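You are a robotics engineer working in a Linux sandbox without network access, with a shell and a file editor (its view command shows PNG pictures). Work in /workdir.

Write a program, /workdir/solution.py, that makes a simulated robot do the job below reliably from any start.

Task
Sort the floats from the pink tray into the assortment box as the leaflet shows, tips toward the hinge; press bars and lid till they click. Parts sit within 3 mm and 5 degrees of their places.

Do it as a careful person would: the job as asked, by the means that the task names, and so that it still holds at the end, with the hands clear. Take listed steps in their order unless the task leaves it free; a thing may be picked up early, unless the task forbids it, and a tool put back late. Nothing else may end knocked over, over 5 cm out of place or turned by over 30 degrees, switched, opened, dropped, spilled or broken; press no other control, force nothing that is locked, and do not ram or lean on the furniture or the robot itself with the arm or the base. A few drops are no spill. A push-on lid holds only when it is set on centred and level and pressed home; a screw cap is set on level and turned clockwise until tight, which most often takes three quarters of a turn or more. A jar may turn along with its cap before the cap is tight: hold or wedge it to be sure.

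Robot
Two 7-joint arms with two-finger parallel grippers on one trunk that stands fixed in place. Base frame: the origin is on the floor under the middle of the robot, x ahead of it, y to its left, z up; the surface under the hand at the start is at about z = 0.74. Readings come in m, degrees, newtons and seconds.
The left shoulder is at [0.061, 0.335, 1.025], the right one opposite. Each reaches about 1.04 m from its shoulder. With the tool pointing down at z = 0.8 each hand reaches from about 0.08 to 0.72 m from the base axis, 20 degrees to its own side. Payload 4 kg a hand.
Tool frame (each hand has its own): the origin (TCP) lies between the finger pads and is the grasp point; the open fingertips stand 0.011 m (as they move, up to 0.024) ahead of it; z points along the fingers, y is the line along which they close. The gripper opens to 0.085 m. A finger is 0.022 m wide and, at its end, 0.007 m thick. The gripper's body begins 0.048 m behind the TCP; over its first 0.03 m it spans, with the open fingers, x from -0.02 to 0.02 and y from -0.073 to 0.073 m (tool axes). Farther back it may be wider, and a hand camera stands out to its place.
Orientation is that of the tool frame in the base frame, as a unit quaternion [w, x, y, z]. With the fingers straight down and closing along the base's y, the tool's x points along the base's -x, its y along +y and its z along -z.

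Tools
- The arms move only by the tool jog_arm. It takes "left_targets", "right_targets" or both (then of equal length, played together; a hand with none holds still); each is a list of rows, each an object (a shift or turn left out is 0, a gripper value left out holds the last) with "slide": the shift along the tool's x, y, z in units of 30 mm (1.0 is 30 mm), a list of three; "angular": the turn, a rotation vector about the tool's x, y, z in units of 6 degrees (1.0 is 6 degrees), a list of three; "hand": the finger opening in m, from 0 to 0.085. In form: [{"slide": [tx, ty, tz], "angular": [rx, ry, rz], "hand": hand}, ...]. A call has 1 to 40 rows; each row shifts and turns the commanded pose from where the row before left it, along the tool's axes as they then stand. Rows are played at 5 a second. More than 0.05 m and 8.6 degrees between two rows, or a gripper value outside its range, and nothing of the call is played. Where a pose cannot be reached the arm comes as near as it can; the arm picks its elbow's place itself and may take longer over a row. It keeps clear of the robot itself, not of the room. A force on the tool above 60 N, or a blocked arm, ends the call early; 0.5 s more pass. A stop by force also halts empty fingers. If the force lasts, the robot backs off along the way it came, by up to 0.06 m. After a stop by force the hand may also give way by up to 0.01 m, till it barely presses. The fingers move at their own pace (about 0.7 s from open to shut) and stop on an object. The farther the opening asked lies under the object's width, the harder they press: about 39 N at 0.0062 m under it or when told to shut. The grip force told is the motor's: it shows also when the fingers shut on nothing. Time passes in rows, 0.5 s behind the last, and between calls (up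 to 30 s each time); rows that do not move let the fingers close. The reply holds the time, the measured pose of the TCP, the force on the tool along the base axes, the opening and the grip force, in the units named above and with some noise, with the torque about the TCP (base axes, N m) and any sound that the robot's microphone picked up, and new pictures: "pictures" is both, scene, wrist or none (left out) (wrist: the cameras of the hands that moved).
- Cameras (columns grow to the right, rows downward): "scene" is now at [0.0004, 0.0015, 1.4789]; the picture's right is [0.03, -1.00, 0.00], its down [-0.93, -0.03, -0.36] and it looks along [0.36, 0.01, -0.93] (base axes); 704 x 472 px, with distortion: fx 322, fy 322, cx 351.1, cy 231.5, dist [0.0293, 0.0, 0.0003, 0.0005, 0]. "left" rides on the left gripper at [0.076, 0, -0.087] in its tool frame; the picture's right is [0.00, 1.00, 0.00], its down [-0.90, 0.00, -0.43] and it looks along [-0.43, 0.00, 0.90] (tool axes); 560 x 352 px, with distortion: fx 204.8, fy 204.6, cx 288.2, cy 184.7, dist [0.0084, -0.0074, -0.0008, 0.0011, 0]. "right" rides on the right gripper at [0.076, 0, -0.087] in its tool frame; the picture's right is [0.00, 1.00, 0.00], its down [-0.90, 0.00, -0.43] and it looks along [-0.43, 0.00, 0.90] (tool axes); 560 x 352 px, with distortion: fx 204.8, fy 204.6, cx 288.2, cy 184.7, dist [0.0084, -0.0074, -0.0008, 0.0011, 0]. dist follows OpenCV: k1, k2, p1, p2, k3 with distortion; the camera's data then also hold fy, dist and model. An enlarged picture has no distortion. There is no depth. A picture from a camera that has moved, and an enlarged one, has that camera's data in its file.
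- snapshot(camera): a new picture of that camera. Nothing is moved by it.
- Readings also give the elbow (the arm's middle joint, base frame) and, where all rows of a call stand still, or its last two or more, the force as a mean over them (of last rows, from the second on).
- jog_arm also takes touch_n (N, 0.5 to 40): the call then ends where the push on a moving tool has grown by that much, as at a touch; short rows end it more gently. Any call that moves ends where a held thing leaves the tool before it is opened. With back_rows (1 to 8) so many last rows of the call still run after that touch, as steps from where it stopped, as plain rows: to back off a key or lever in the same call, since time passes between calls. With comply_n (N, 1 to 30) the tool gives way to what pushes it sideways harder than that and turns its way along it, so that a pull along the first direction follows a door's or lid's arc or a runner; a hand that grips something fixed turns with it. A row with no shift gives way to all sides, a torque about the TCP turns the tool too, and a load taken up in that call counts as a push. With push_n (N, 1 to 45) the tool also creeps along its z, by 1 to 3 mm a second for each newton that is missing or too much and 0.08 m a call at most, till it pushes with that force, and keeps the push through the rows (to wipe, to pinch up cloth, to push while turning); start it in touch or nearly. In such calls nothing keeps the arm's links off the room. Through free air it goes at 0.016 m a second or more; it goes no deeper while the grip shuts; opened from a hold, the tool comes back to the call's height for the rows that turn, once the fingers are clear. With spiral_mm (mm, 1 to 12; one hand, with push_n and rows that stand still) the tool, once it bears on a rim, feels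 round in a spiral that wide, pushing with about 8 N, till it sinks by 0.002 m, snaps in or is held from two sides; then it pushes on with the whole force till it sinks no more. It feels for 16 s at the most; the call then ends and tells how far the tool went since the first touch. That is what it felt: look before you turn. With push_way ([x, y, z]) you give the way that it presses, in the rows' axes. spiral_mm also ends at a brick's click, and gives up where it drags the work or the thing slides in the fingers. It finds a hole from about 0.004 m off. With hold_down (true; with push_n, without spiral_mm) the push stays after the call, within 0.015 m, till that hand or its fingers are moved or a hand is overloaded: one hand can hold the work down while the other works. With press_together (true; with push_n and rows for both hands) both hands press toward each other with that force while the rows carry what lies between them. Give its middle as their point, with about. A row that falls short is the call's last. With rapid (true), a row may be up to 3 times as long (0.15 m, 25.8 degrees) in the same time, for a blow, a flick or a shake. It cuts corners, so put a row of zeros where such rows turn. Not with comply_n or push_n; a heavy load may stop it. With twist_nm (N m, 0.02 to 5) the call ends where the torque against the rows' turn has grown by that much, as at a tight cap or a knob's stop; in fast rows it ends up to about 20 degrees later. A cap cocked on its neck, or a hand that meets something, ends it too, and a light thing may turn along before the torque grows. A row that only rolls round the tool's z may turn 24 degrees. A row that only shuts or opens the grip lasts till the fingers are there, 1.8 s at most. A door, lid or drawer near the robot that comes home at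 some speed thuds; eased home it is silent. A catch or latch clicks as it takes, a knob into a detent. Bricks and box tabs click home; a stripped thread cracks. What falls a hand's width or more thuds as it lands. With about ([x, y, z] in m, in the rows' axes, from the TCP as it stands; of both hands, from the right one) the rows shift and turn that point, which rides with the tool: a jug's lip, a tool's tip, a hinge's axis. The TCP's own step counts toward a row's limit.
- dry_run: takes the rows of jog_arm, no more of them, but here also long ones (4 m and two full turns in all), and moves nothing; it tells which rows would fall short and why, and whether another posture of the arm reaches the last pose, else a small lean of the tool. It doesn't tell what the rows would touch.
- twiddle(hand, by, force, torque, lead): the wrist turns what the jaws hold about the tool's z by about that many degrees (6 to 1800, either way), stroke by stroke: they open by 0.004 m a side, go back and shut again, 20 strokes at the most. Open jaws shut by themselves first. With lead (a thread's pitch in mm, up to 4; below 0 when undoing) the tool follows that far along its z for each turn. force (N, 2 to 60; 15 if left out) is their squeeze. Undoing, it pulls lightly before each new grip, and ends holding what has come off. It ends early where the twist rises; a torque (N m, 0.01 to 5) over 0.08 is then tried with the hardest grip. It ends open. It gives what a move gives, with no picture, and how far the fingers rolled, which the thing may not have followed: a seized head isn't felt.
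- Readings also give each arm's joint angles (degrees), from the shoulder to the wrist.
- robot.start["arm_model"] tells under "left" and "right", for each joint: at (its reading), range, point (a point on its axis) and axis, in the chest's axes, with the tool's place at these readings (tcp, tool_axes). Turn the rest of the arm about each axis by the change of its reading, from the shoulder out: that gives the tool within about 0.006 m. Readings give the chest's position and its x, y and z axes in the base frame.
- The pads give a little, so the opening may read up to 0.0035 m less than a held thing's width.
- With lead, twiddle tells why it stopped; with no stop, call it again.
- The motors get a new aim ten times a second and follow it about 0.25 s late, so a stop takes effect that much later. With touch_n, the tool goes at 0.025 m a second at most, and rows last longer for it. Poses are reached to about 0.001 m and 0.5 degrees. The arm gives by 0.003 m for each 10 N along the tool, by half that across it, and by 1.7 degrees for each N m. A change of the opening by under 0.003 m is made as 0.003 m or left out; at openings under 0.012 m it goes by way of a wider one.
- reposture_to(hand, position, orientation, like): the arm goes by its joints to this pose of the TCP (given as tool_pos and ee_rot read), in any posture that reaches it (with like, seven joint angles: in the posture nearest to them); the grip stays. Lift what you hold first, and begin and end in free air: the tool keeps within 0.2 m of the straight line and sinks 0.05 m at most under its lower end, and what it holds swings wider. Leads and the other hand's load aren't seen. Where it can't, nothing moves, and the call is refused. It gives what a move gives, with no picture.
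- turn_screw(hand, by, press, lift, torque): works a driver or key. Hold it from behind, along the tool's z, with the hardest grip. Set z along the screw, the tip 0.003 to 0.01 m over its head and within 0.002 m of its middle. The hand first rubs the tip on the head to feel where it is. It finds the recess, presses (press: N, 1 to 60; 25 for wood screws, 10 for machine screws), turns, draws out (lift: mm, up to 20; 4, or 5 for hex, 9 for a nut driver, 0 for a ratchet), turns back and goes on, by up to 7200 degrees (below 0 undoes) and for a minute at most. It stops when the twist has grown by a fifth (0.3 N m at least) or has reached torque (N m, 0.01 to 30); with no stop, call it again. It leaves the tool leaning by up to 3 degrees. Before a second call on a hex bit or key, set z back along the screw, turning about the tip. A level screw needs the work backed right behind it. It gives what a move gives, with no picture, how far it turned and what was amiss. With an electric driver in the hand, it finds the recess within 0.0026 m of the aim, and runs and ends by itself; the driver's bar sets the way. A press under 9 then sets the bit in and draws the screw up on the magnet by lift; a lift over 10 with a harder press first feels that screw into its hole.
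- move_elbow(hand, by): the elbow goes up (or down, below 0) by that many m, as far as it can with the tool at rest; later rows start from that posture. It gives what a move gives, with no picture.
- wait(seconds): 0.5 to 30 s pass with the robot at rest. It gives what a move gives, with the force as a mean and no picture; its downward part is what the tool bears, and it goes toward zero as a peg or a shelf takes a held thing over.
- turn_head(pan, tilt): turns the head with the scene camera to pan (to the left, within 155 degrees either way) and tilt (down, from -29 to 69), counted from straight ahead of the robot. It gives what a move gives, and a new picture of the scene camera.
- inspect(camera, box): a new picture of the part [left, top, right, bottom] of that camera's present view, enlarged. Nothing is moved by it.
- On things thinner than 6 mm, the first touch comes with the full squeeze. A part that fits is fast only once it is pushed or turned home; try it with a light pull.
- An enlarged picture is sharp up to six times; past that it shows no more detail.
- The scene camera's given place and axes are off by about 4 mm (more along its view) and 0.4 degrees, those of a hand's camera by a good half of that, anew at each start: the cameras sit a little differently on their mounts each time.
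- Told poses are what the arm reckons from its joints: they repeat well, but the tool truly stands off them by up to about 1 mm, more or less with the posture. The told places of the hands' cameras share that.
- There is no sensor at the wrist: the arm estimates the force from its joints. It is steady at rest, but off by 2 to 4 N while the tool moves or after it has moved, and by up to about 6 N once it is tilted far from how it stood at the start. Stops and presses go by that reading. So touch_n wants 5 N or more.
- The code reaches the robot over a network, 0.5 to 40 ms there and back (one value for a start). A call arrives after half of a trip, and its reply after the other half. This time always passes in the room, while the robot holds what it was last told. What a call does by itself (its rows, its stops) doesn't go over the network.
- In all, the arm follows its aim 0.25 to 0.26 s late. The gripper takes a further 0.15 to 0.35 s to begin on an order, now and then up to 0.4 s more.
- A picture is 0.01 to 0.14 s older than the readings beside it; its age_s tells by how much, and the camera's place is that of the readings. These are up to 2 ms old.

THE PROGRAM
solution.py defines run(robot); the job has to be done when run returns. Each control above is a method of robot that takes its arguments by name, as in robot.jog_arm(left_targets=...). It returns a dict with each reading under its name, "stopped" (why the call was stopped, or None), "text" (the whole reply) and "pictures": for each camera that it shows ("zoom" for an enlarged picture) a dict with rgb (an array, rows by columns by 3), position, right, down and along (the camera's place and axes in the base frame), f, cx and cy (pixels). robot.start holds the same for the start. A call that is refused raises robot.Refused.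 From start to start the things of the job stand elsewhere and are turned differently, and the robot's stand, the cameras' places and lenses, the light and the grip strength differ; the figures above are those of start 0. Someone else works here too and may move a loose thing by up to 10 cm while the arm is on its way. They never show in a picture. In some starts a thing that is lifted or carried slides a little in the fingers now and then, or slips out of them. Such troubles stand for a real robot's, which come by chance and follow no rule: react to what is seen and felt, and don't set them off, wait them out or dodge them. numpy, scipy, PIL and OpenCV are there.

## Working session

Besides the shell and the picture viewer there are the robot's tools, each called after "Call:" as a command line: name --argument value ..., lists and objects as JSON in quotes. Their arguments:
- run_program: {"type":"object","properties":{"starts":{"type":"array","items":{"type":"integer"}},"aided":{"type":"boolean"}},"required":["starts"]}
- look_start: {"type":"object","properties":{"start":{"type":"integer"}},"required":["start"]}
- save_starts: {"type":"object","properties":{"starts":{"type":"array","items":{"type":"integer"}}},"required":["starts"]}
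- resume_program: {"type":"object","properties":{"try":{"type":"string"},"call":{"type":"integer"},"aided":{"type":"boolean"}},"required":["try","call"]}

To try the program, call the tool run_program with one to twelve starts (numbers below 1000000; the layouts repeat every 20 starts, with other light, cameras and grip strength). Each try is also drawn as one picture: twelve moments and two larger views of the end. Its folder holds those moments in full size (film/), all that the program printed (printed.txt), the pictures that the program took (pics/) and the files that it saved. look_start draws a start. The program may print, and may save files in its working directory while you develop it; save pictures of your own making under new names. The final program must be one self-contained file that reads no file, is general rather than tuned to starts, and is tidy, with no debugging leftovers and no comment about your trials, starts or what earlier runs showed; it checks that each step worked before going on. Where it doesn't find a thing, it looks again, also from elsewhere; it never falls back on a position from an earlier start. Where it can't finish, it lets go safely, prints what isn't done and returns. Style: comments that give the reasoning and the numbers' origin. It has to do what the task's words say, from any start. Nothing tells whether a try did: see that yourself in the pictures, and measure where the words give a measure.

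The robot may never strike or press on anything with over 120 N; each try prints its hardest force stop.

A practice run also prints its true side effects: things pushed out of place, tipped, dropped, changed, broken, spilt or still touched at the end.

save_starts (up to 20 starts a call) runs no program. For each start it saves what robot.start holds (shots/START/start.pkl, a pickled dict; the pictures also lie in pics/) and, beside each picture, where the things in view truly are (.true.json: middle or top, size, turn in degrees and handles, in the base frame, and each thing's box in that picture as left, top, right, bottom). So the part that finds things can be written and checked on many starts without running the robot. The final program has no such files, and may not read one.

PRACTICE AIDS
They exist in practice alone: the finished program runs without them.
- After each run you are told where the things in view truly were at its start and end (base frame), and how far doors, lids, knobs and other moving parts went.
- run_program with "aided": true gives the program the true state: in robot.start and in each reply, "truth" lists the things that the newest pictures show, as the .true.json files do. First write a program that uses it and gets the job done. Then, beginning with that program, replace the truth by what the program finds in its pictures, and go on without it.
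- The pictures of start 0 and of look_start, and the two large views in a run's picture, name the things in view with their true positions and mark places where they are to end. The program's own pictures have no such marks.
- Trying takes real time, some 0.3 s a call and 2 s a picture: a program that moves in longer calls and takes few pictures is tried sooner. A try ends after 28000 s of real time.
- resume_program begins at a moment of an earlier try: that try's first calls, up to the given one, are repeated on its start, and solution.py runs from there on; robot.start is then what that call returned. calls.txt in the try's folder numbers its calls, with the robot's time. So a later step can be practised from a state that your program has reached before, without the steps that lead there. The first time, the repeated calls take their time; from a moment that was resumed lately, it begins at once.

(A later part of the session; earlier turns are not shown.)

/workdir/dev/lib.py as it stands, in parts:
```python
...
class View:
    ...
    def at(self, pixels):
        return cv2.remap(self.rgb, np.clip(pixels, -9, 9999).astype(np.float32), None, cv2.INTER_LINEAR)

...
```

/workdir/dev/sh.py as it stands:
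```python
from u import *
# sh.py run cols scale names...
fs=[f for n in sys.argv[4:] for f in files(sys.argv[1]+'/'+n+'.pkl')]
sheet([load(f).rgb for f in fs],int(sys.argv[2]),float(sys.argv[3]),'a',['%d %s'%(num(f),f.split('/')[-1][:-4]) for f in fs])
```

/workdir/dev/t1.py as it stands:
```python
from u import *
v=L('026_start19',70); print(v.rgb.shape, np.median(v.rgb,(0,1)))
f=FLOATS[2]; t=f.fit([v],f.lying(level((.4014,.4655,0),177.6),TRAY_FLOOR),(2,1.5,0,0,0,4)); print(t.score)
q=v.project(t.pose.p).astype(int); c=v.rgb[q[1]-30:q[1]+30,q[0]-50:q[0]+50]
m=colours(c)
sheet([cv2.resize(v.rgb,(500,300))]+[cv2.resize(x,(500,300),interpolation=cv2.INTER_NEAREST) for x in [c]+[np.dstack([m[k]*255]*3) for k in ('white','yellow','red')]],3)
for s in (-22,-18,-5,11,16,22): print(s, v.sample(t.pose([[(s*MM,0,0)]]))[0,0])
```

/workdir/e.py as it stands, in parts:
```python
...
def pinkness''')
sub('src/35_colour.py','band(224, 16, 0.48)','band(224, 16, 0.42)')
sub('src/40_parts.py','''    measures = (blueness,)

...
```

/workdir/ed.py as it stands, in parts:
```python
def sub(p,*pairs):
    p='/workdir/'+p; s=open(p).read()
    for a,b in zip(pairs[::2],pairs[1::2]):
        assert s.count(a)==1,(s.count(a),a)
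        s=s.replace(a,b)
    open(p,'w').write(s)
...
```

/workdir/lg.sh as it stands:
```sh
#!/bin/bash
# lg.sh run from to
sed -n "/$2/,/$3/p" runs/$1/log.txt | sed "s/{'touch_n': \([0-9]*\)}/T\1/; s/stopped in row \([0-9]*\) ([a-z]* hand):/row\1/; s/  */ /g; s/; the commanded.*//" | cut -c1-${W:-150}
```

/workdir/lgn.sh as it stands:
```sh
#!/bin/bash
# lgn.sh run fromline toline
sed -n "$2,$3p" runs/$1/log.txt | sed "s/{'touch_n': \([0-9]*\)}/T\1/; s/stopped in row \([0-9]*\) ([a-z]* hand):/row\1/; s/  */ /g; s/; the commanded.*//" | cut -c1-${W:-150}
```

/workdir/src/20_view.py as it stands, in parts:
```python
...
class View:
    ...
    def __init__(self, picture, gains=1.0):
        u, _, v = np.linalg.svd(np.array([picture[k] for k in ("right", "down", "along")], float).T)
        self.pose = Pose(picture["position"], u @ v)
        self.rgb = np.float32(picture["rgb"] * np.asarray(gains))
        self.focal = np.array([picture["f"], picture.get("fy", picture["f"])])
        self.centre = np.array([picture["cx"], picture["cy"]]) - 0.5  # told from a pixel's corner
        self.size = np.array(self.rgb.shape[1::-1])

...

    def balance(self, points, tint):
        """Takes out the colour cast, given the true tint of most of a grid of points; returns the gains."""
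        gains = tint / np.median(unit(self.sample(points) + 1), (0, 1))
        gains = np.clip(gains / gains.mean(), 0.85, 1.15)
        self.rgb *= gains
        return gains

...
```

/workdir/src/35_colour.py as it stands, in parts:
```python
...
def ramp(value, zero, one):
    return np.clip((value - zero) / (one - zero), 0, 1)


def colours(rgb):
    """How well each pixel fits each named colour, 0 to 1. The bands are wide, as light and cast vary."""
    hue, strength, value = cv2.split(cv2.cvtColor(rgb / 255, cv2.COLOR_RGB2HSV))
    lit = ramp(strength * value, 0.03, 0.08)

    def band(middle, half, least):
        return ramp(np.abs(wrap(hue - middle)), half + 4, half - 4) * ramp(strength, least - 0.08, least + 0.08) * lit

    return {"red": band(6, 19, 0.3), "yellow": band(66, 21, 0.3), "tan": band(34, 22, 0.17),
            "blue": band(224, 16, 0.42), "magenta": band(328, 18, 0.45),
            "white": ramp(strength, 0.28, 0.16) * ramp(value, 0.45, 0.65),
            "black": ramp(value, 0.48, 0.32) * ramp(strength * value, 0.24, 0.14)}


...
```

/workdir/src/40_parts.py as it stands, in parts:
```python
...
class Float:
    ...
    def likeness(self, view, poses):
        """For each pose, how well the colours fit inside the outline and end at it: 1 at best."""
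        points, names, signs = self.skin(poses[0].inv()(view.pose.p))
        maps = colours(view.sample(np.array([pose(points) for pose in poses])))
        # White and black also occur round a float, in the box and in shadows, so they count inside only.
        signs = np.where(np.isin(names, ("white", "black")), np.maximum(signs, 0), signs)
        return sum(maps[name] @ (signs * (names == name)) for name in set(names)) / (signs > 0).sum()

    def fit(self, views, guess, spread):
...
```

```bash
cd /workdir && python3 - <<'E'
from ed import *
sub('src/20_view.py',
"""        self.rgb = np.float32(picture["rgb"] * np.asarray(gains))
""","""        self.rgb = np.float32(picture["rgb"])
        self.tone(gains)
""",
"""    def balance(self, points, tint):""",
'''    def tone(self, gains):
        """Scales the colours, but not where they are burnt out: there they have no cast."""
        self.rgb *= gains ** (1 - (self.rgb / 255) ** 6)

    def balance(self, points, tint):''',
"        self.rgb *= gains\n        return","        self.tone(gains)\n        return")
sub('src/35_colour.py',
"""            "white": ramp(strength, 0.28, 0.16) * ramp(value, 0.45, 0.65),
""","""            "white": ramp(strength, 0.28, 0.16) * ramp(value, 0.45, 0.65),
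            "glare": ramp(strength, 0.38, 0.22) * ramp(value, 0.9, 0.97),
""")
sub('src/40_parts.py',
"""        return sum(maps[name] @ (signs * (names == name)) for name in set(names)) / (signs > 0).sum()
""","""        # Sunlight bleaches its back; up to a third of it may be excused for that.
        inside = (signs > 0).sum()
        excused = np.minimum(maps["glare"] @ ((signs > 0) & (names != "white")), inside / 3)
        return sum(maps[name] @ (signs * (names == name)) for name in set(names)) / (inside - excused)
""")
E
./mk.sh dev/hook.py; cd dev; python3 t1.py | head -2; cd ..; ./lg.sh 026_start7 '== install 17' 'no loose' | grep -v "seen . [a-z]* float\|seen - .*divider" | cut -c1-140 | head -70
```

```text
(350, 560, 3) [178. 130. 165.]
0.761577494566159
== install 17 keeper bar #734 real 1605
 elbow [33.7, 56.3, -18.7, 50.6, 15.7, 74.9, 137.0] [0.5498, 0.0937, 0.8719] 1357.7
 jog#736 r 27 t1364 [ 671.6 -331.5 868.2] y3 w0.0 g28 F [-0.3 -0.6 0. ] j [ 9 50 22 15] 
 jog#737 r 2 t1365 [ 671.7 -331.4 868.6] y3 w0.0 g27 F [-0.4 -0.6 0. ] j [ 9 50 22 15] 
 jog#738 r 2 t1366 [ 671.7 -331.1 873. ] y3 w0.0 g27 F [3.1 1.5 0.2] j [10 50 22 14] 
 view v154_peer
 seen + keeper bar (671.4 -330.2 746.1|-1.5 -1.5 93.7) 1.00 err [ 0.4 -0.2 0.1] -0
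 grasp ('(0.0 9.9 22.3|156.0 0.0 0.0)', 24, False, 27.0)
 jog#740 r 18 t1370 [ 645.6 -332.8 799.1] y94 w23.9 g0 F [1.2 0. 1.5] j [-5 41 -5 85] 
 view v155_pick
 fit pick keeper bar (671.5 -330.2 746.3|-1.2 -1.5 93.7) 0.99 d (0.0 -0.1 0.2|0.1 -0.2 -0.1) err [ 0.5 -0.2 0.3] -0
 fit pick keeper bar (671.5 -330.2 746.3|-1.2 -1.5 93.7) 1.00 d (-0.1 0.0 0.0|0.0 0.0 0.0) err [ 0.5 -0.2 0.3] -0
 jog#742 r 12 T6 t1373 [ 661.5 -331.5 769. ] y94 w23.9 g1 F [1.7 0.1 2.7] j [-4 46 -5 85] 
 jog#743 r 1 t1374 [ 661. -331.7 768.4] y94 w0.0 g27 F [2.5 0.2 0.8] j [-4 46 -5 85] 
 jog#744 r 1 t1375 [ 661.1 -331.5 768.6] y94 w0.0 g28 F [2.7 0. 0.8] j [-4 46 -5 85] 
 jog#745 r 1 t1376 [ 661.1 -331.5 768.6] y94 w4.1 g0 F [2.7 0. 1. ] j [-4 46 -5 85] 
 jog#746 r 5 t1377 [ 646.7 -332.2 800.7] y94 w4.1 g0 F [ 3.4 -0.9 0.9] j [-5 41 -6 85] 
Trying again: the keeper bar is not between the fingers.
== install 17 keeper bar #746 real 1623
 - check_box 17 keeper bar #746 real 1623
 jog#747 r 1 t1378 [ 641.3 -333.2 813.2] y94 w4.1 g0 F [ 4.8 0.7 -0.1] j [-6 40 -7 85] 
 jog#748 r 18 t1382 [562.7 -20.8 871.8] y-174 w4.1 g0 F [ 4.1 -0.3 0.6] j [ 15 51 -33 136] 
 view v156_view_box
 fit_box box (507.3 32.1 742.8|0.0 0.0 -84.2) 2.00 err [ 0.3 0.1 -14.2] -0
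 chk pink float (1.4 0.3 0.0|0.0 0.0 -0.3) 0.79 true (0.8 0.8 0.0|0.0 0.0 0.2)
 chk pink float (0.1 -0.2 0.0|0.0 0.0 0.1) 0.81 true (-0.4 0.2 0.0|0.0 0.0 0.2)
 chk pink float (-0.5 -0.2 0.0|0.0 0.0 -0.3) 0.82 true (-0.7 -0.4 0.0|0.0 0.0 0.2)
 chk orange float (0.7 0.5 0.0|0.0 0.0 0.4) 0.89 true (1.2 0.8 0.2|-0.0 7.0 -0.8)
 chk orange float (-1.1 -0.6 0.0|-0.0 0.0 -1.0) 0.85 true (-1.0 -0.6 0.5|-0.1 7.0 -1.8)
 chk orange float (-0.8 -0.3 0.0|0.0 -0.0 1.1) 0.88 true (-0.2 -0.4 0.4|0.1 7.0 2.2)
 seen - keeper bar* (475.8 90.7 764.0|-3.9 4.0 95.6) 0.82 err [-208.2 420.7 18. ] 2
 seen - keeper bar (563.8 98.2 760.7|0.4 -1.3 96.3) 0.97 err [-120.2 428.2 14.7] 2
 elbow [23.6, 48.0, -16.4, 67.7, 13.3, 66.1, 145.5] [0.5628, -0.0206, 0.8715] 1387.5
 jog#751 r 5 t1389 [551.8 94.9 871.9] y-174 w4.1 g0 F [ 0.1 0.9 -1.2] j [ 34 56 -16 138] 
 view v157_view_box
 fit_box box (507.6 32.9 742.8|0.0 0.0 -84.2) 2.00 err [ 0.6 0.9 -14.2] -0
 chk wooden float (0.5 0.5 0.0|0.0 -0.0 -0.1) 0.75 true (0.1 0.8 -0.2|0.0 4.0 0.2)
 chk wooden float (-0.3 -0.1 0.0|0.0 -0.0 -0.3) 0.74 true (-0.1 0.2 -0.2|-0.0 4.0 -0.8)
 chk wooden float (0.1 -0.1 0.0|-0.0 -0.0 -0.9) 0.77 true (-0.3 0.6 -0.2|-0.0 4.0 -0.8)
 chk lime float (-0.6 -0.2 0.0|0.0 0.0 1.5) 0.71 true (-0.3 0.2 0.1|0.0 4.0 1.2)
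 chk lime float (0.1 0.2 0.0|0.0 0.0 1.7) 0.71 true (-0.5 0.5 0.1|0.0 4.0 1.2)
 chk lime float (-1.0 -0.0 0.0|-0.0 -0.0 0.4) 0.74 true (-0.6 0.9 0.1|0.0 4.0 1.2)
 seen - keeper bar* (568.4 -93.2 749.8|-2.9 -1.2 6.8) 0.46 err [-115.6 236.8 3.8] -87
 jog#753 r 20 t1398 [ 400.5 -550.3 1060.5] y120 w4.1 g0 F [1.4 1.5 0.5] j [-27 13 7 154] 
 view v158_scene
 view v159_scene
 view v160_scene
 seen - keeper bar (482.2 89.5 756.0|-0.7 -5.0 97.1) 0.80 err [-201.8 419.5 10. ] 3
 seen - keeper bar* (587.3 -32.9 750.4|-3.2 -2.0 95.0) 0.67 err [-96.7 297.1 4.4] 1
 seen - keeper bar* (572.4 111.6 751.0|-1.6 -3.7 96.5) 0.67 err [-111.6 441.6 5. ] 3
 seen + keeper bar (683.1 -331.0 749.5|-0.6 -0.9 93.8) 0.93 err [-0.9 -1. 3.5] -0
 seen - keeper bar* (589.0 -73.4 753.3|-4.1 3.9 91.8) 0.50 err [-95. 256.6 7.3] -2
 jog#758 r 18 t1404 [ 671.4 -330.2 875.2] y4 w4.1 g0 F [ 2.6 -0.4 2. ] j [12 50 26 16] 
 view v161_peer
 seen - keeper bar* (683.9 -330.1 745.7|1.2 3.8 94.2) 0.56 err [-0.1 -0.1 -0.3] 0
 jog#760 r 18 t1409 [ 400.5 -549.6 1060.5] y120 w4.1 g0 F [2.7 0.9 0.4] j [-26 13 8 154] 
 jog#761 l 18 t1413 [ 388.7 39.9 1039.5] y-0 w18.8 g0 F [ 0.7 0.1 -0.8] j [ 56 19 22 -33] 
 jog#762 l 2 t1414 [ 388.6 40.1 1039.7] y-0 w18.8 g0 F [ 0.6 0. -0.8] j [ 56 19 22 -33] 
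 jog#763 l 2 t1415 [ 390.5 40. 1039.6] y-0 w18.8 g0 F [-1. -0.6 -1.3] j [ 56 19 22 -33] 
 view v162_peer
 seen - keeper bar* (565.5 111.2 757.1|5.6 2.1 96.7) 0.49 err [-118.5 441.2 11.1] 3
 jog#765 l 8 t1418 [ 610.9 38.4 1037.9] y-0 w18.8 g0 F [-1.2 0.1 -2. ] j [ 34 48 22 -21] 
 jog#766 l 2 t1418 [ 610.7 38.6 1038.1] y-0 w18.8 g0 F [-1.3 0. -1.9] j [ 34 48 22 -21] 
 jog#767 l 2 t1419 [ 610.3 40.1 1040.6] y-0 w18.8 g0 F [-1.7 -0.7 0. ] j [ 34 48 22 -21] 
 view v163_peer
 seen - keeper bar (560.4 98.0 757.9|5.1 -0.9 94.8) 0.87 err [-123.6 428. 11.9] 1
 seen - keeper bar* (573.4 -34.2 754.9|1.4 2.6 96.3) 0.66 err [-110.6 295.8 8.9] 2
 seen - keeper bar (472.8 88.8 757.5|3.1 -2.2 94.0) 0.93 err [-211.2 418.8 11.5] 0
 jog#769 l 10 t1423 [ 391.5 261.8 1041.8] y-0 w18.8 g0 F [-0.1 -1.4 -1.4] j [36 5 27 -8] 
 jog#770 l 2 t1424 [ 391.7 261.6 1041.8] y-0 w18.8 g0 F [-0.1 -1.3 -1.5] j [36 5 27 -8] 
```

```bash
cd /workdir/dev && python3 sh.py 026_start7 3 0.9 'v154*' 'v155*' 'v161*' 'v160*' 'v166*' 'v169*'; cd ..; grep -A12 "grasp.*False" runs/022_start7/log.txt | cut -c1-130 | head -14
```

```text
  grasp ('(-20.5 10.5 23.7|155.2 3.5 16.3)', 24, False, 33.0)
   jog#217 r 6  t379 [ 649.2 -360.3  800.6] y99 w23.9 g0 F [ 0.3 -2.   0.6] j [-18  44  -9 140]  
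  view v040_pick
  fit pick keeper bar (671.4 -330.1 746.0|-0.2 -0.3 93.6) 1.00 d (-0.1 -0.0 -0.4|-0.2 0.4 0.0) err [ 0.4 -0.1 -0. ] -0
  fit pick keeper bar (671.4 -330.2 746.0|-0.2 -0.3 93.6) 1.00 d (-0.1 -0.0 0.0|0.0 -0.0 -0.0) err [ 0.4 -0.2 -0. ] -0
   jog#219 r 12 {'touch_n': 6} t382 [ 662.1 -351.7  770.7] y99 w23.9 g0 F [ 0.8 -1.3  4.2] j [-17  48 -10 139] stopped in row 12 (
   jog#220 r 1  t383 [ 661.1 -352.5  771.8] y99 w23.9 g0 F [-0.3 -1.9  1.4] j [-17  48 -10 139]  
   jog#221 r 1  t384 [ 661.2 -352.7  771.8] y99 w14.8 g0 F [ 0.  -1.5  1.5] j [-17  48 -10 140]  
   jog#222 r 3 {'touch_n': 6} t385 [ 661.7 -351.9  769.5] y99 w14.8 g0 F [ 1.3 -0.3  1.9] j [-17  49 -10 140]  
   jog#223 r 1  t387 [ 662.  -352.2  770.6] y99 w13.2 g34 F [ 3.  -0.8  2.2] j [-17  48 -10 140]  
   jog#224 r 1  t387 [ 662.  -352.2  770.6] y99 w13.2 g34 F [ 2.9 -0.9  2.3] j [-17  48 -10 140]  
   jog#225 r 5  t389 [ 661.8 -352.2  804.5] y99 w12.7 g34 F [ 1.8 -1.9 -1.3] j [-16  44  -8 136]  
 - put_back  #225 real 497
```

View /workdir/pics/a.png

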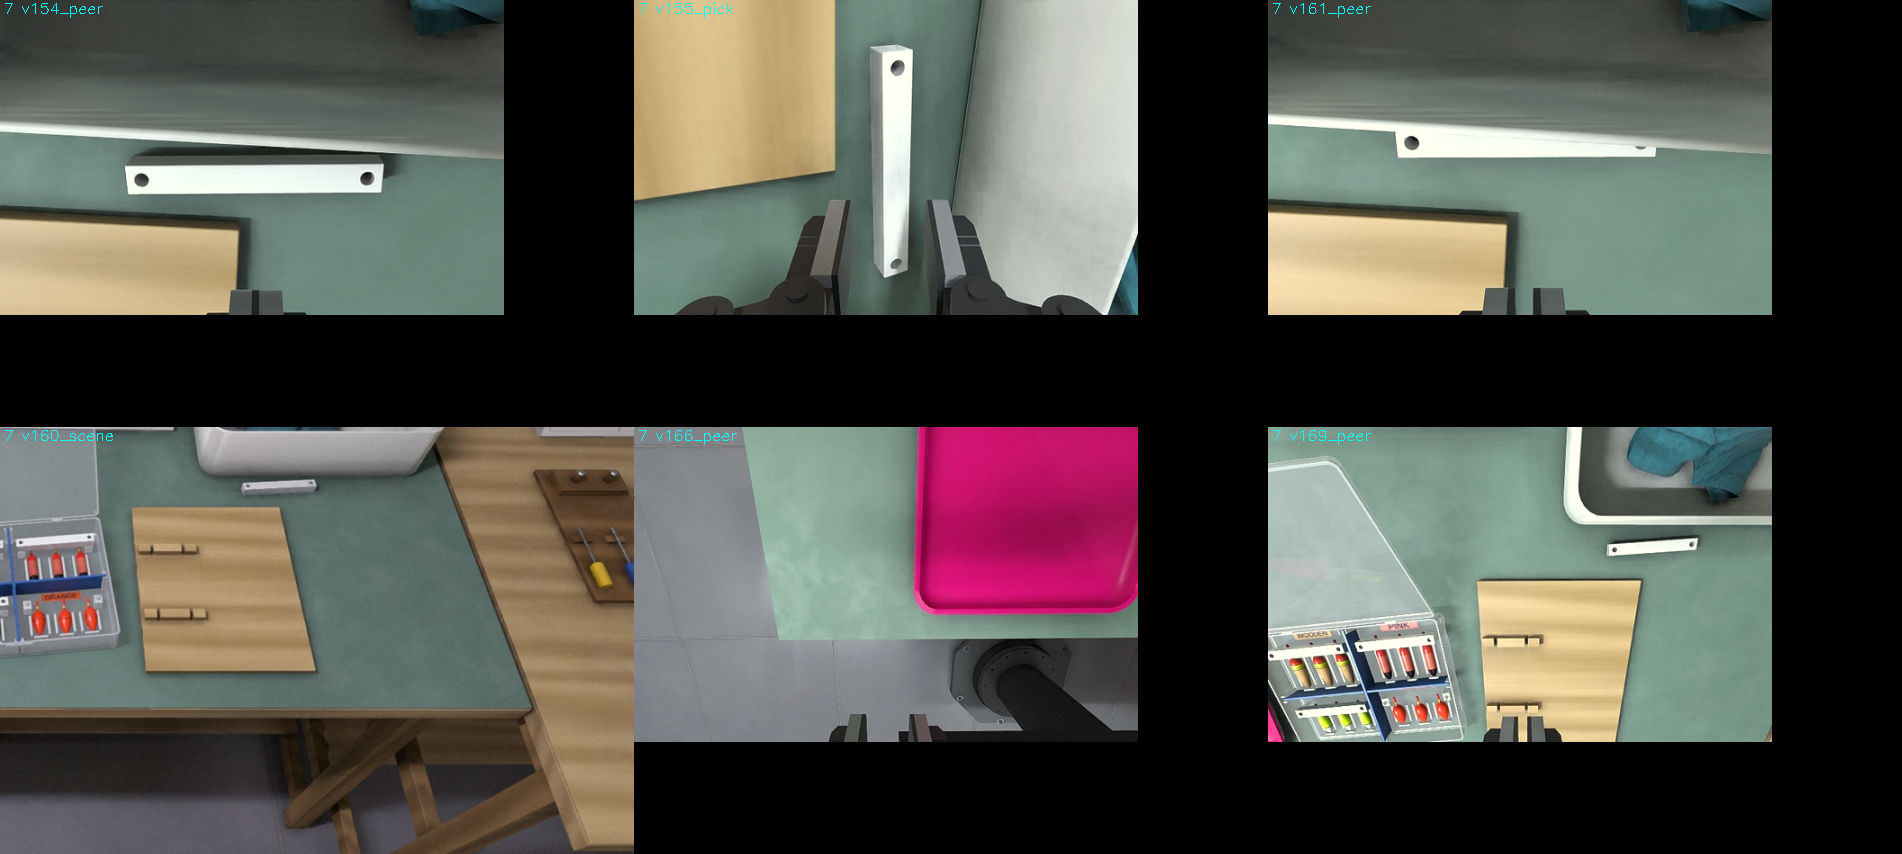

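```bash
cd /workdir && for r in 026_start2 026_start13; do grep -B5 "left the tool" runs/$r/log.txt | cut -c1-100 | sed 's/  */ /g; s/ F .*//'; done; ./lg.sh 026_start0 ' - insert 0' 'put_back' | cut -c1-120 | head -34
```

```text
 jog#476 r 1 t801 [ 349.7 -248. 776.9] y139 w12.0 g44
 jog#477 r 1 t802 [ 349.7 -248. 776.9] y139 w12.0 g44
 jog#478 r 5 t803 [ 349.6 -247.9 811.2] y139 w12.0 g44
 - insert 15 keeper bar #478 real 876
 jog#479 r 1 t804 [ 350. -247.9 819.7] y139 w12.0 g44
 jog#480 r 14 t806 [428.4 -48.1 817.7] y162 w0.0 g35
--
 jog#598 r 1 t1063 [ 536.9 -244.3 776.9] y1 w12.0 g44
 jog#599 r 1 t1063 [ 536.9 -244.4 776.9] y1 w12.0 g44
 jog#600 r 5 t1065 [ 536.7 -244.7 812.4] y1 w12.0 g43
 - insert 16 keeper bar #600 real 1255
 jog#601 r 1 t1066 [ 536.4 -244.6 819.7] y1 w12.0 g44
 jog#602 r 11 t1068 [434.4 34. 818.4] y9 w0.0 g35
 seen - long divider (488.9 48.3 756.7|0.4 -0.0 178.3) 0.97 err [-0.1 0.3 0.7] 0
 - put_back #618 real 1362
 jog#619 r 15 t1117 [ 544.9 -390.5 804.9] y-124 w12.1 g38
 jog#620 r 2 t1118 [ 544.1 -390.5 804.7] y-124 w12.1 g38
 jog#621 r 2 t1119 [ 548.4 -389.1 804.2] y-124 w12.1 g37
 jog#622 r 24 {'touch_n': 6} t1122 [ 548.5 -389.6 783.4] y-124 w0.0 g30
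```

```bash
cd /workdir && for s in 0 4; do n=$(grep -n -m1 "insert 0" runs/026_start$s/log.txt | cut -d: -f1); W=120 ./lgn.sh 026_start$s $((n-7)) $((n+22)) | sed 's/ j \[.*\]//'; echo; done; grep -h "calib" runs/026_start{0,4,13,6,1}/log.txt
```

```text
  view v001_calibrate
  calib left 1.00 (0.1 0.2 1.9|-0.0 -0.2 -0.1)
  view v002_calibrate
  calib right 1.00 (0.6 -1.5 -1.3|0.1 0.0 -0.4)
  view v001_calibrate
  calib left 1.00 (0.5 1.2 0.4|0.1 0.1 0.0)
  view v002_calibrate
  calib right 1.00 (-1.2 0.8 1.5|0.0 -0.0 -0.1)
  view v001_calibrate
  calib left 1.00 (-0.6 0.4 5.9|0.0 0.0 0.1)
  view v002_calibrate
  calib right 1.00 (0.2 0.2 2.8|0.0 0.1 -0.0)
  view v001_calibrate
  calib left 1.00 (-0.8 1.5 -2.1|0.1 0.0 0.0)
  view v002_calibrate
  calib right 1.00 (-1.4 0.7 4.4|0.0 -0.0 -0.1)
  view v001_calibrate
  calib left 1.00 (-2.5 1.4 4.0|0.0 0.2 0.2)
  view v002_calibrate
  calib right 1.00 (0.7 -1.8 -6.3|-0.1 -0.1 0.1)sed: invalid option -- '7'
Usage: sed [OPTION]... {script-only-if-no-other-script} [input-file]...

  -n, --quiet, --silent
                 suppress automatic printing of pattern space
      --debug
                 annotate program execution
  -e script, --expression=script
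                 add the script to the commands to be executed
  -f script-file, --file=script-file
                 add the contents of script-file to the commands to be executed
  --follow-symlinks
                 follow symlinks when processing in place
  -i[SUFFIX], --in-place[=SUFFIX]
                 edit files in place (makes backup if SUFFIX supplied)
  -l N, --line-length=N
                 specify the desired line-wrap length for the 'l' command
  --posix
                 disable all GNU extensions.
  -E, -r, --regexp-extended
                 use extended regular expressions in the script
                 (for portability use POSIX -E).
  -s, --separate
                 consider files as separate rather than as a single,
                 continuous long stream.
      --sandbox
                 operate in sandbox mode (disable e/r/w commands).
  -u, --unbuffered
                 load minimal amounts of data from the input files and flush
                 the output buffers more often
  -z, --null-data
                 separate lines by NUL characters
      --help     display this help and exit
      --version  output version information and exit

If no -e, --expression, -f, or --file option is given, then the first
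non-option argument is taken as the sed script to interpret.  All
remaining arguments are names of input files; if no input files are
specified, then the standard input is read.

GNU sed home page: <https://www.gnu.org/software/sed/>.
General help using GNU software: <https://www.gnu.org/gethelp/>.
sed: invalid option -- '7'
Usage: sed [OPTION]... {script-only-if-no-other-script} [input-file]...

  -n, --quiet, --silent
                 suppress automatic printing of pattern space
      --debug
                 annotate program execution
  -e script, --expression=script
                 add the script to the commands to be executed
  -f script-file, --file=script-file
                 add the contents of script-file to the commands to be executed
  --follow-symlinks
                 follow symlinks when processing in place
  -i[SUFFIX], --in-place[=SUFFIX]
                 edit files in place (makes backup if SUFFIX supplied)
  -l N, --line-length=N
                 specify the desired line-wrap length for the 'l' command
  --posix
                 disable all GNU extensions.
  -E, -r, --regexp-extended
                 use extended regular expressions in the script
                 (for portability use POSIX -E).
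  -s, --separate
                 consider files as separate rather than as a single,
                 continuous long stream.
      --sandbox
                 operate in sandbox mode (disable e/r/w commands).
  -u, --unbuffered
                 load minimal amounts of data from the input files and flush
                 the output buffers more often
  -z, --null-data
                 separate lines by NUL characters
      --help     display this help and exit
      --version  output version information and exit

If no -e, --expression, -f, or --file option is given, then the first
non-option argument is taken as the sed script to interpret.  All
remaining arguments are names of input files; if no input files are
specified, then the standard input is read.

GNU sed home page: <https://www.gnu.org/software/sed/>.
General help using GNU software: <https://www.gnu.org/gethelp/>.
```

```bash
cd /workdir && cat > at.sh <<'E'
#!/bin/bash
# at.sh run regex before after [nth]
n=$(grep -nE "$2" runs/$1/log.txt | sed -n "${5:-1}p" | cut -d: -f1); a=$((n-$3)); [ $a -lt 1 ] && a=1
W=400 ./lgn.sh $1 $a $((n+$4)) | sed 's/ j \[[^]]*\]//; s/np.float64//' | grep -v "${X:-^ elbow}" | cut -c1-${W:-130}
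E
chmod +x at.sh; for s in 0 4; do ./at.sh 026_start$s "insert +0" 7 20; echo; done
```

```text
 view v009_pick
 fit pick long divider (422.8 -94.8 763.3|0.4 -0.0 179.9) 0.88 d (-0.2 -0.8 1.1|0.0 -0.6 -0.2) err [0.8 0.2 2.3] -0
 fit pick long divider (422.8 -94.7 763.3|0.4 -0.0 180.0) 1.00 d (-0.0 -0.1 0.0|-0.0 -0.0 0.1) err [0.8 0.3 2.3] -0
 jog#23 r 12 T6 t47 [393.1 -95.3 788.5] y180 w14.3 g0 F [-0.3 -0.3 1.4] 
 jog#24 r 1 t48 [393.1 -95.2 788.5] y180 w2.7 g34 F [-0.4 -0.2 1.2] 
 jog#25 r 1 t49 [393.1 -95.2 788.5] y180 w2.7 g33 F [-0.3 0. 1. ] 
 jog#26 r 5 t51 [393.7 -95.1 824.3] y180 w2.7 g34 F [ 0.2 -0.6 -1.7] 
 - insert 0 long divider #26 real 47
 jog#27 r 1 t52 [393.4 -95.2 828.5] y180 w2.7 g34 F [ 0.8 0. -2.4] 
 jog#28 r 38 t60 [379.8 64.5 828.1] y-89 w2.7 g34 F [0.9 0. 0.1] 
 jog#29 r 2 t61 [379.8 64.9 828.4] y-89 w2.7 g34 F [ 0.6 0.5 -0.3] 
 jog#30 r 2 t62 [378. 64.9 827.4] y-89 w2.7 g34 F [1.4 0.4 0.3] 
 view v010_insert
 fit_box box (378.3 93.8 742.8|0.0 0.0 -88.1) 2.12 err [ 1.3 -0.2 -14.2] -0
 - check_box 0 long divider #31 real 61
 jog#33 r 39 t72 [427.4 152.8 971.6] y-178 w2.7 g34 F [ 0.8 0.9 -1.7] 
 jog#34 r 2 t73 [427.3 152.9 971.7] y-179 w2.7 g34 F [ 0.8 1.1 -1.7] 
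 jog#35 r 2 t74 [425.9 154.3 973.1] y-179 w2.7 g33 F [-0.4 1. -1.5] 
 view v011_view_box
 fit_box box (378.7 94.5 742.8|0.0 0.0 -88.1) 3.89 err [ 1.7 0.5 -14.2] -0
 jog#38 r 5 t78 [430.3 38.4 973.4] y-178 w2.7 g34 F [ 0.7 0.4 -0.9] 
 view v012_view_box
 fit_box box (379.7 93.7 742.8|0.0 0.0 -88.1) 3.82 err [ 2.7 -0.3 -14.2] -0
 jog#40 r 39 t86 [379.5 64.9 827.7] y-89 w2.7 g33 F [1.5 0.1 0. ] 
 view v013_measure_load
 load (-29.5 0.1 25.1|179.9 -0.1 0.1) change (0.3 -0.1 -0.0|0.0 0.1 -0.3)

 view v009_pick
 fit pick long divider (521.6 -145.0 761.1|0.4 -0.0 -179.9) 0.93 d (0.7 0.2 -0.7|0.0 0.2 0.1) err [-0.4 0. 0.1] 0
 fit pick long divider (521.5 -145.0 761.1|0.4 -0.0 -179.9) 1.00 d (0.0 -0.0 0.0|0.0 -0.0 0.0) err [-0.5 0. 0.1] 0
 jog#23 r 12 T6 t47 [ 490.8 -145.1 785.1] y-180 w14.3 g0 F [-2.9 1.5 2.8] 
 jog#24 r 1 t48 [ 490.5 -145.3 785.9] y-180 w2.9 g24 F [-1.7 1.2 2.2] 
 jog#25 r 1 t49 [ 490.5 -145.3 785.9] y-180 w2.9 g24 F [-1.7 1. 2.2] 
 jog#26 r 5 t50 [ 490.8 -144.7 820.7] y-180 w2.9 g24 F [-0.9 1. -0.7] 
 - insert 0 long divider #26 real 41
 jog#28 r 1 t52 [ 490.3 -144.8 829.8] y-180 w2.9 g24 F [-3. 0.9 -0.5] 
 jog#29 r 39 t61 [480.7 -12.2 827.9] y-94 w2.9 g24 F [-2.1 2.5 0.2] 
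 view v010_insert
 fit_box box (483.6 19.1 742.8|-0.0 -0.0 -94.3) 2.12 err [ 0.6 -0.9 -14.2] -0
 - check_box 0 long divider #30 real 54
 jog#32 r 39 t71 [536.7 73.3 972.6] y176 w2.9 g24 F [-2.3 1.7 -0.3] 
 view v011_view_box
 fit_box box (484.0 19.8 742.8|-0.0 -0.0 -94.2) 3.62 err [ 1. -0.2 -14.2] -0
 jog#35 r 5 t75 [528.6 -42. 972.2] y176 w2.9 g23 F [-1.4 1.6 -1.2] 
 view v012_view_box
 fit_box box (483.6 19.4 742.8|-0.0 -0.0 -94.2) 3.12 err [ 0.6 -0.6 -14.2] -0
 jog#37 r 39 t83 [480.7 -11.1 827.1] y-94 w2.9 g24 F [-1.4 0.5 0.6] 
 view v013_measure_load
 load (-31.8 0.0 25.1|179.9 0.3 -0.3) change (-1.0 -0.0 -0.0|0.0 0.0 -0.2)
 jog#39 r 1 t84 [480.7 -12.5 827. ] y-94 w2.9 g24 F [-2.6 1.9 0. ] 
 jog#40 r 3 T6 t85 [481.2 -12.3 816. ] y-94 w2.9 g24 F [-3.3 0.5 2.6] 
 jog#41 r 24 T6 t88 [481.2 -11.7 803.8] y-94 w2.9 g24 F [-1.6 1.6 1.1] row13 touch 
```

```bash
cd /workdir; ./at.sh 026_start4 "insert +0" -20 75 | grep "T6\|load\|fit_box" | cut -c1-90; echo; ./at.sh 026_start4 "insert +0" 0 20 2 | grep "T6\|load\|fit_box"| cut -c1-90; for s in 13 6; do echo S$s; ./at.sh 026_start$s "insert +0" 0 60 | grep "T6\|load \|fit_box"| cut -c1-90; done
```

```text
 fit_box box (484.9 17.6 742.8|-0.0 -0.0 -93.8) 2.04 err [ 0.9 -0.4 -14.2] 0
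 view v019_measure_load
 load (-30.3 0.1 26.1|179.5 0.1 0.6) change (0.4 -0.1 -0.0|0.0 0.1 0.2)
 jog#107 r 3 T6 t188 [482.7 -12.7 818.4] y-94 w2.9 g24 F [-1.8 -0.2 0.5] 
 jog#108 r 25 T6 t192 [483.1 -13.6 792.2] y-94 w2.9 g24 F [-1.6 0.5 1.7] row21 touch 
 jog#112 r 9 T6 t198 [482.7 -12.4 783. ] y-94 w2.9 g23 F [-3.5 0. 2.2] 
S13
 fit_box box (485.1 50.0 742.8|0.0 0.0 -2.6) 2.32 err [ 0.1 1. -14.2] -1
 fit_box box (484.9 50.3 742.8|0.0 0.0 -2.1) 3.89 err [ -0.1 1.3 -14.2] -0
 fit_box box (485.0 50.5 742.8|0.0 0.0 -2.1) 3.89 err [ 0. 1.5 -14.2] -0
 load (-30.9 0.0 26.4|-180.0 -0.1 0.2) change (-0.4 -0.0 0.0|0.0 -0.0 -0.1)
 jog#40 r 3 T6 t74 [515.7 49.1 817.7] y-2 w2.7 g32 F [ 0. -1.3 0.5] 
 jog#41 r 24 T6 t76 [517. 50.2 810.7] y-2 w2.7 g33 F [-0.6 0. 3.3] row8 touch 
 jog#45 r 21 T6 t80 [516.4 49.5 810.3] y-2 w2.7 g33 F [-0.1 -0.9 1.1] row6 touch 
 jog#49 r 21 T6 t85 [517.5 50.1 806.8] y-2 w2.7 g32 F [-0.7 -1.4 2.2] row9 touch 
 jog#53 r 19 T6 t90 [516.8 49. 806.1] y-2 w2.7 g33 F [-0.5 -2.8 1. ] row6 touch 
 jog#57 r 18 T6 t94 [517.5 49.5 806.2] y-2 w2.7 g32 F [ 0.1 -1.7 0.3] row5 touch 
 jog#61 r 18 T6 t100 [516. 49.3 797.3] y-2 w2.7 g32 F [-0.1 -0.9 0.2] row11 touch 
 jog#65 r 12 T6 t106 [516.2 48.6 783.4] y-2 w2.7 g33 F [ 0.4 -1.5 1.8] row12 touch 
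 jog#69 r 17 T6 t114 [484.9 50.8 793.7] y-2 w0.0 g31 F [-1. -1.6 3. ] row17 touch 
S6
 fit_box box (439.4 11.5 742.8|0.0 0.0 -7.3) 2.25 err [ 0.4 0.5 -14.2] -0
 load (-29.4 0.1 24.8|179.8 -0.0 0.0) change (-0.0 -0.1 -0.0|0.0 0.1 -0.1)
 jog#34 r 3 T6 t61 [469.5 8. 816. ] y-8 w2.7 g37 F [-2.1 -0.4 2.5] 
 jog#37 r 24 T6 t68 [469.6 8.7 789.6] y-8 w2.7 g37 F [-0.8 -1.1 2.6] row21 touch 
 jog#41 r 8 T6 t72 [468.3 7.9 789.7] y-8 w2.7 g38 F [-0.9 0.1 2.3] row5 touch 
 jog#43 r 8 T6 t75 [469.4 7.3 789.5] y-8 w2.7 g38 F [-1.6 0.7 1.7] row5 touch 
 jog#47 r 8 T6 t79 [467.4 7.5 789.5] y-8 w2.7 g37 F [-1.7 -0.3 0.7] row4 touch 
 jog#51 r 8 T6 t84 [468.9 8.3 781. ] y-8 w2.7 g37 F [-1. 0.4 2.8] 
 jog#55 r 16 T6 t93 [439.4 11.7 794.1] y-8 w0.0 g33 F [0.1 0.7 2.2] row16 touch 
 jog#63 r 12 T6 t107 [ 437.9 -185.1 787.6] y-180 w14.7 g0 F [-2. 0.6 2.5] 
 fit_box box (439.2 12.2 742.8|0.0 0.0 -7.5) 4.00 err [ 0.2 0.2 -14.2] 1
 load (15.8 -0.0 26.3|-179.8 -0.0 -1.3) change (0.2 0.0 0.1|-0.0 0.5 0.0)
 jog#72 r 3 T6 t122 [441.5 28. 816.9] y-98 w2.7 g37 F [ 0.3 -1.7 1.9] 
 jog#73 r 24 T6 t124 [441.5 28.2 809.4] y-98 w2.7 g37 F [-0.5 -0.2 3.6] row9 touch 
 jog#75 r 21 T6 t127 [441.6 27.6 809.7] y-98 w2.7 g38 F [ 0. -0.2 3.2] row5 touch ./at.sh: line 3: n--20: arithmetic syntax error in expression (error token is "20")
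sed: -e expression #1, char 5: unexpected ','
```

```bash
cd /workdir && for s in 4 0; do ./at.sh 026_start$s "insert +0" 0 90 | grep "T6\|load " | cut -c1-90 | sed 's/ w2.* F/ F/'; echo; done; for r in runs/023*; do python3 sm.py ${r#runs/} | head -1 | cut -c1-30; done | tr '\n' ';'
```

```text
 load (-31.8 0.0 25.1|179.9 0.3 -0.3) change (-1.0 -0.0 -0.0|0.0 0.0 -0.2)
 jog#40 r 3 T6 t85 [481.2 -12.3 816. ] y-94 F [-3.3 0.5 2.6] 
 jog#41 r 24 T6 t88 [481.2 -11.7 803.8] y-94 F [-1.6 1.6 1.1] row13 touch 
 jog#45 r 18 T6 t93 [480.6 -12.9 803.6] y-94 F [-3. 0.2 0. ] row5 touch 
 jog#47 r 17 T6 t95 [481.1 -12.1 803.5] y-94 F [-2.7 -0.7 1.5] row5 touch 
 jog#51 r 17 T6 t100 [482.2 -11.1 803.6] y-94 F [-0.6 1.3 1.7] row5 touch 
 jog#53 r 17 T6 t102 [481.6 -12.1 803.2] y-94 F [-0.6 2.2 1.1] row5 touch 
 jog#57 r 17 T6 t107 [480.1 -11.9 803.6] y-94 F [-3.1 1.1 1.7] row6 touch 
 jog#59 r 17 T6 t110 [480.9 -13.9 803.5] y-94 F [-1.7 2. 0.6] row5 touch 
 jog#63 r 17 T6 t114 [481.8 -11.3 802.5] y-94 F [-2. 1.3 0.4] row6 touch 
 jog#66 r 17 T6 t118 [483.9 -11.9 801. ] y-94 F [0. 1.5 1.9] row6 touch 
 jog#72 r 24 T6 t135 [ 490.4 -145.1 805.9] y-180 F [-2.6 2. -1.2] row13 touch 
 jog#75 r 16 T6 t140 [ 490. -145.6 796.9] y-180 F [-4.2 1.3 0.3] row11 touch 
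 jog#79 r 10 T6 t145 [ 489.3 -145.2 788.7] y-180 F [-3.3 -0.3 2.1] row10 touch 

 load (-29.5 0.1 25.1|179.9 -0.1 0.1) change (0.3 -0.1 -0.0|0.0 0.1 -0.3)
 jog#43 r 3 T6 t88 [380.1 64.9 816.9] y-89 F [0.4 1.5 1.1] 
 jog#46 r 24 T6 t94 [380.8 63.8 798.4] y-89 F [ 1.2 -0.3 2.3] row16 touch 
 jog#48 r 14 T6 t98 [379.4 64.5 788.1] y-88 F [-0.2 -0.2 0.3] row12 touch 
 jog#50 r 7 T6 t100 [379.8 64.5 789.5] y-88 F [-0.4 0.2 0.1] row4 touch 
 jog#54 r 8 T6 t104 [380.3 63.8 789.6] y-88 F [0.9 1. 0.3] row5 touch 
 jog#56 r 8 T6 t107 [380.1 65. 789.3] y-88 F [ 1.1 0.2 -0.7] row6 touch 
 jog#60 r 8 T6 t112 [381. 64.2 789.3] y-88 F [-0.3 0.7 0.6] row5 touch 
 jog#62 r 8 T6 t115 [378.9 64.2 788.7] y-88 F [ 1.2 -0.3 1.2] row6 touch 
 jog#65 r 7 T6 t118 [379.8 63. 788.8] y-88 F [ 0.8 0.5 -0.3] row5 touch 
 jog#67 r 7 T6 t121 [379.8 65.4 789.2] y-88 F [0.1 0.2 0.8] row5 touch 
 jog#69 r 8 T6 t124 [381.4 65.1 788.7] y-88 F [ 0.8 0.3 -0.7] row6 touch 
 jog#75 r 24 T6 t138 [452.6 -94.2 798.7] y-0 F [ 0.7 -0.5 0.7] row20 touch 
 jog#78 r 9 T6 t141 [451.7 -94.9 798.3] y-0 F [-0.5 0. -0.1] row5 touch 
 jog#81 r 9 T6 t145 [452.9 -95.6 793.4] y-0 F [-0.3 -0.3 0.7] row7 touch 
 jog#85 r 6 T6 t150 [453.1 -95.3 791.5] y-0 F [ 1. 0.1 -0.3] row6 touch 

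023_start1 0DROP! 0s 1:t4 2D 3;023_start12 0 1:t4 2D 3 4 5 6 ;023_start13 0 1 2D 3 4 5 6 7 8;023_start16 0 1 2D 3 4 5 6 7 8;023_start17 0 1:t3 2D 3 4 5[bo;023_start23 0 1 2D 3 4 5 6 7 8;023_start30 0 1 2D 3 4 5 6 7 8;023_start4 0 1 2 3 4 5 6 7 8 9;023_start5 0 1:t5 2 3 4 5 6 7 ;023_start6 0 1 2D 3 4 5 6 7 8 ;023_start8 0 1:t4 2 3 4 5 6 7 ;023_start9 0 1:t3 2D 3 4 5 6 7;
```

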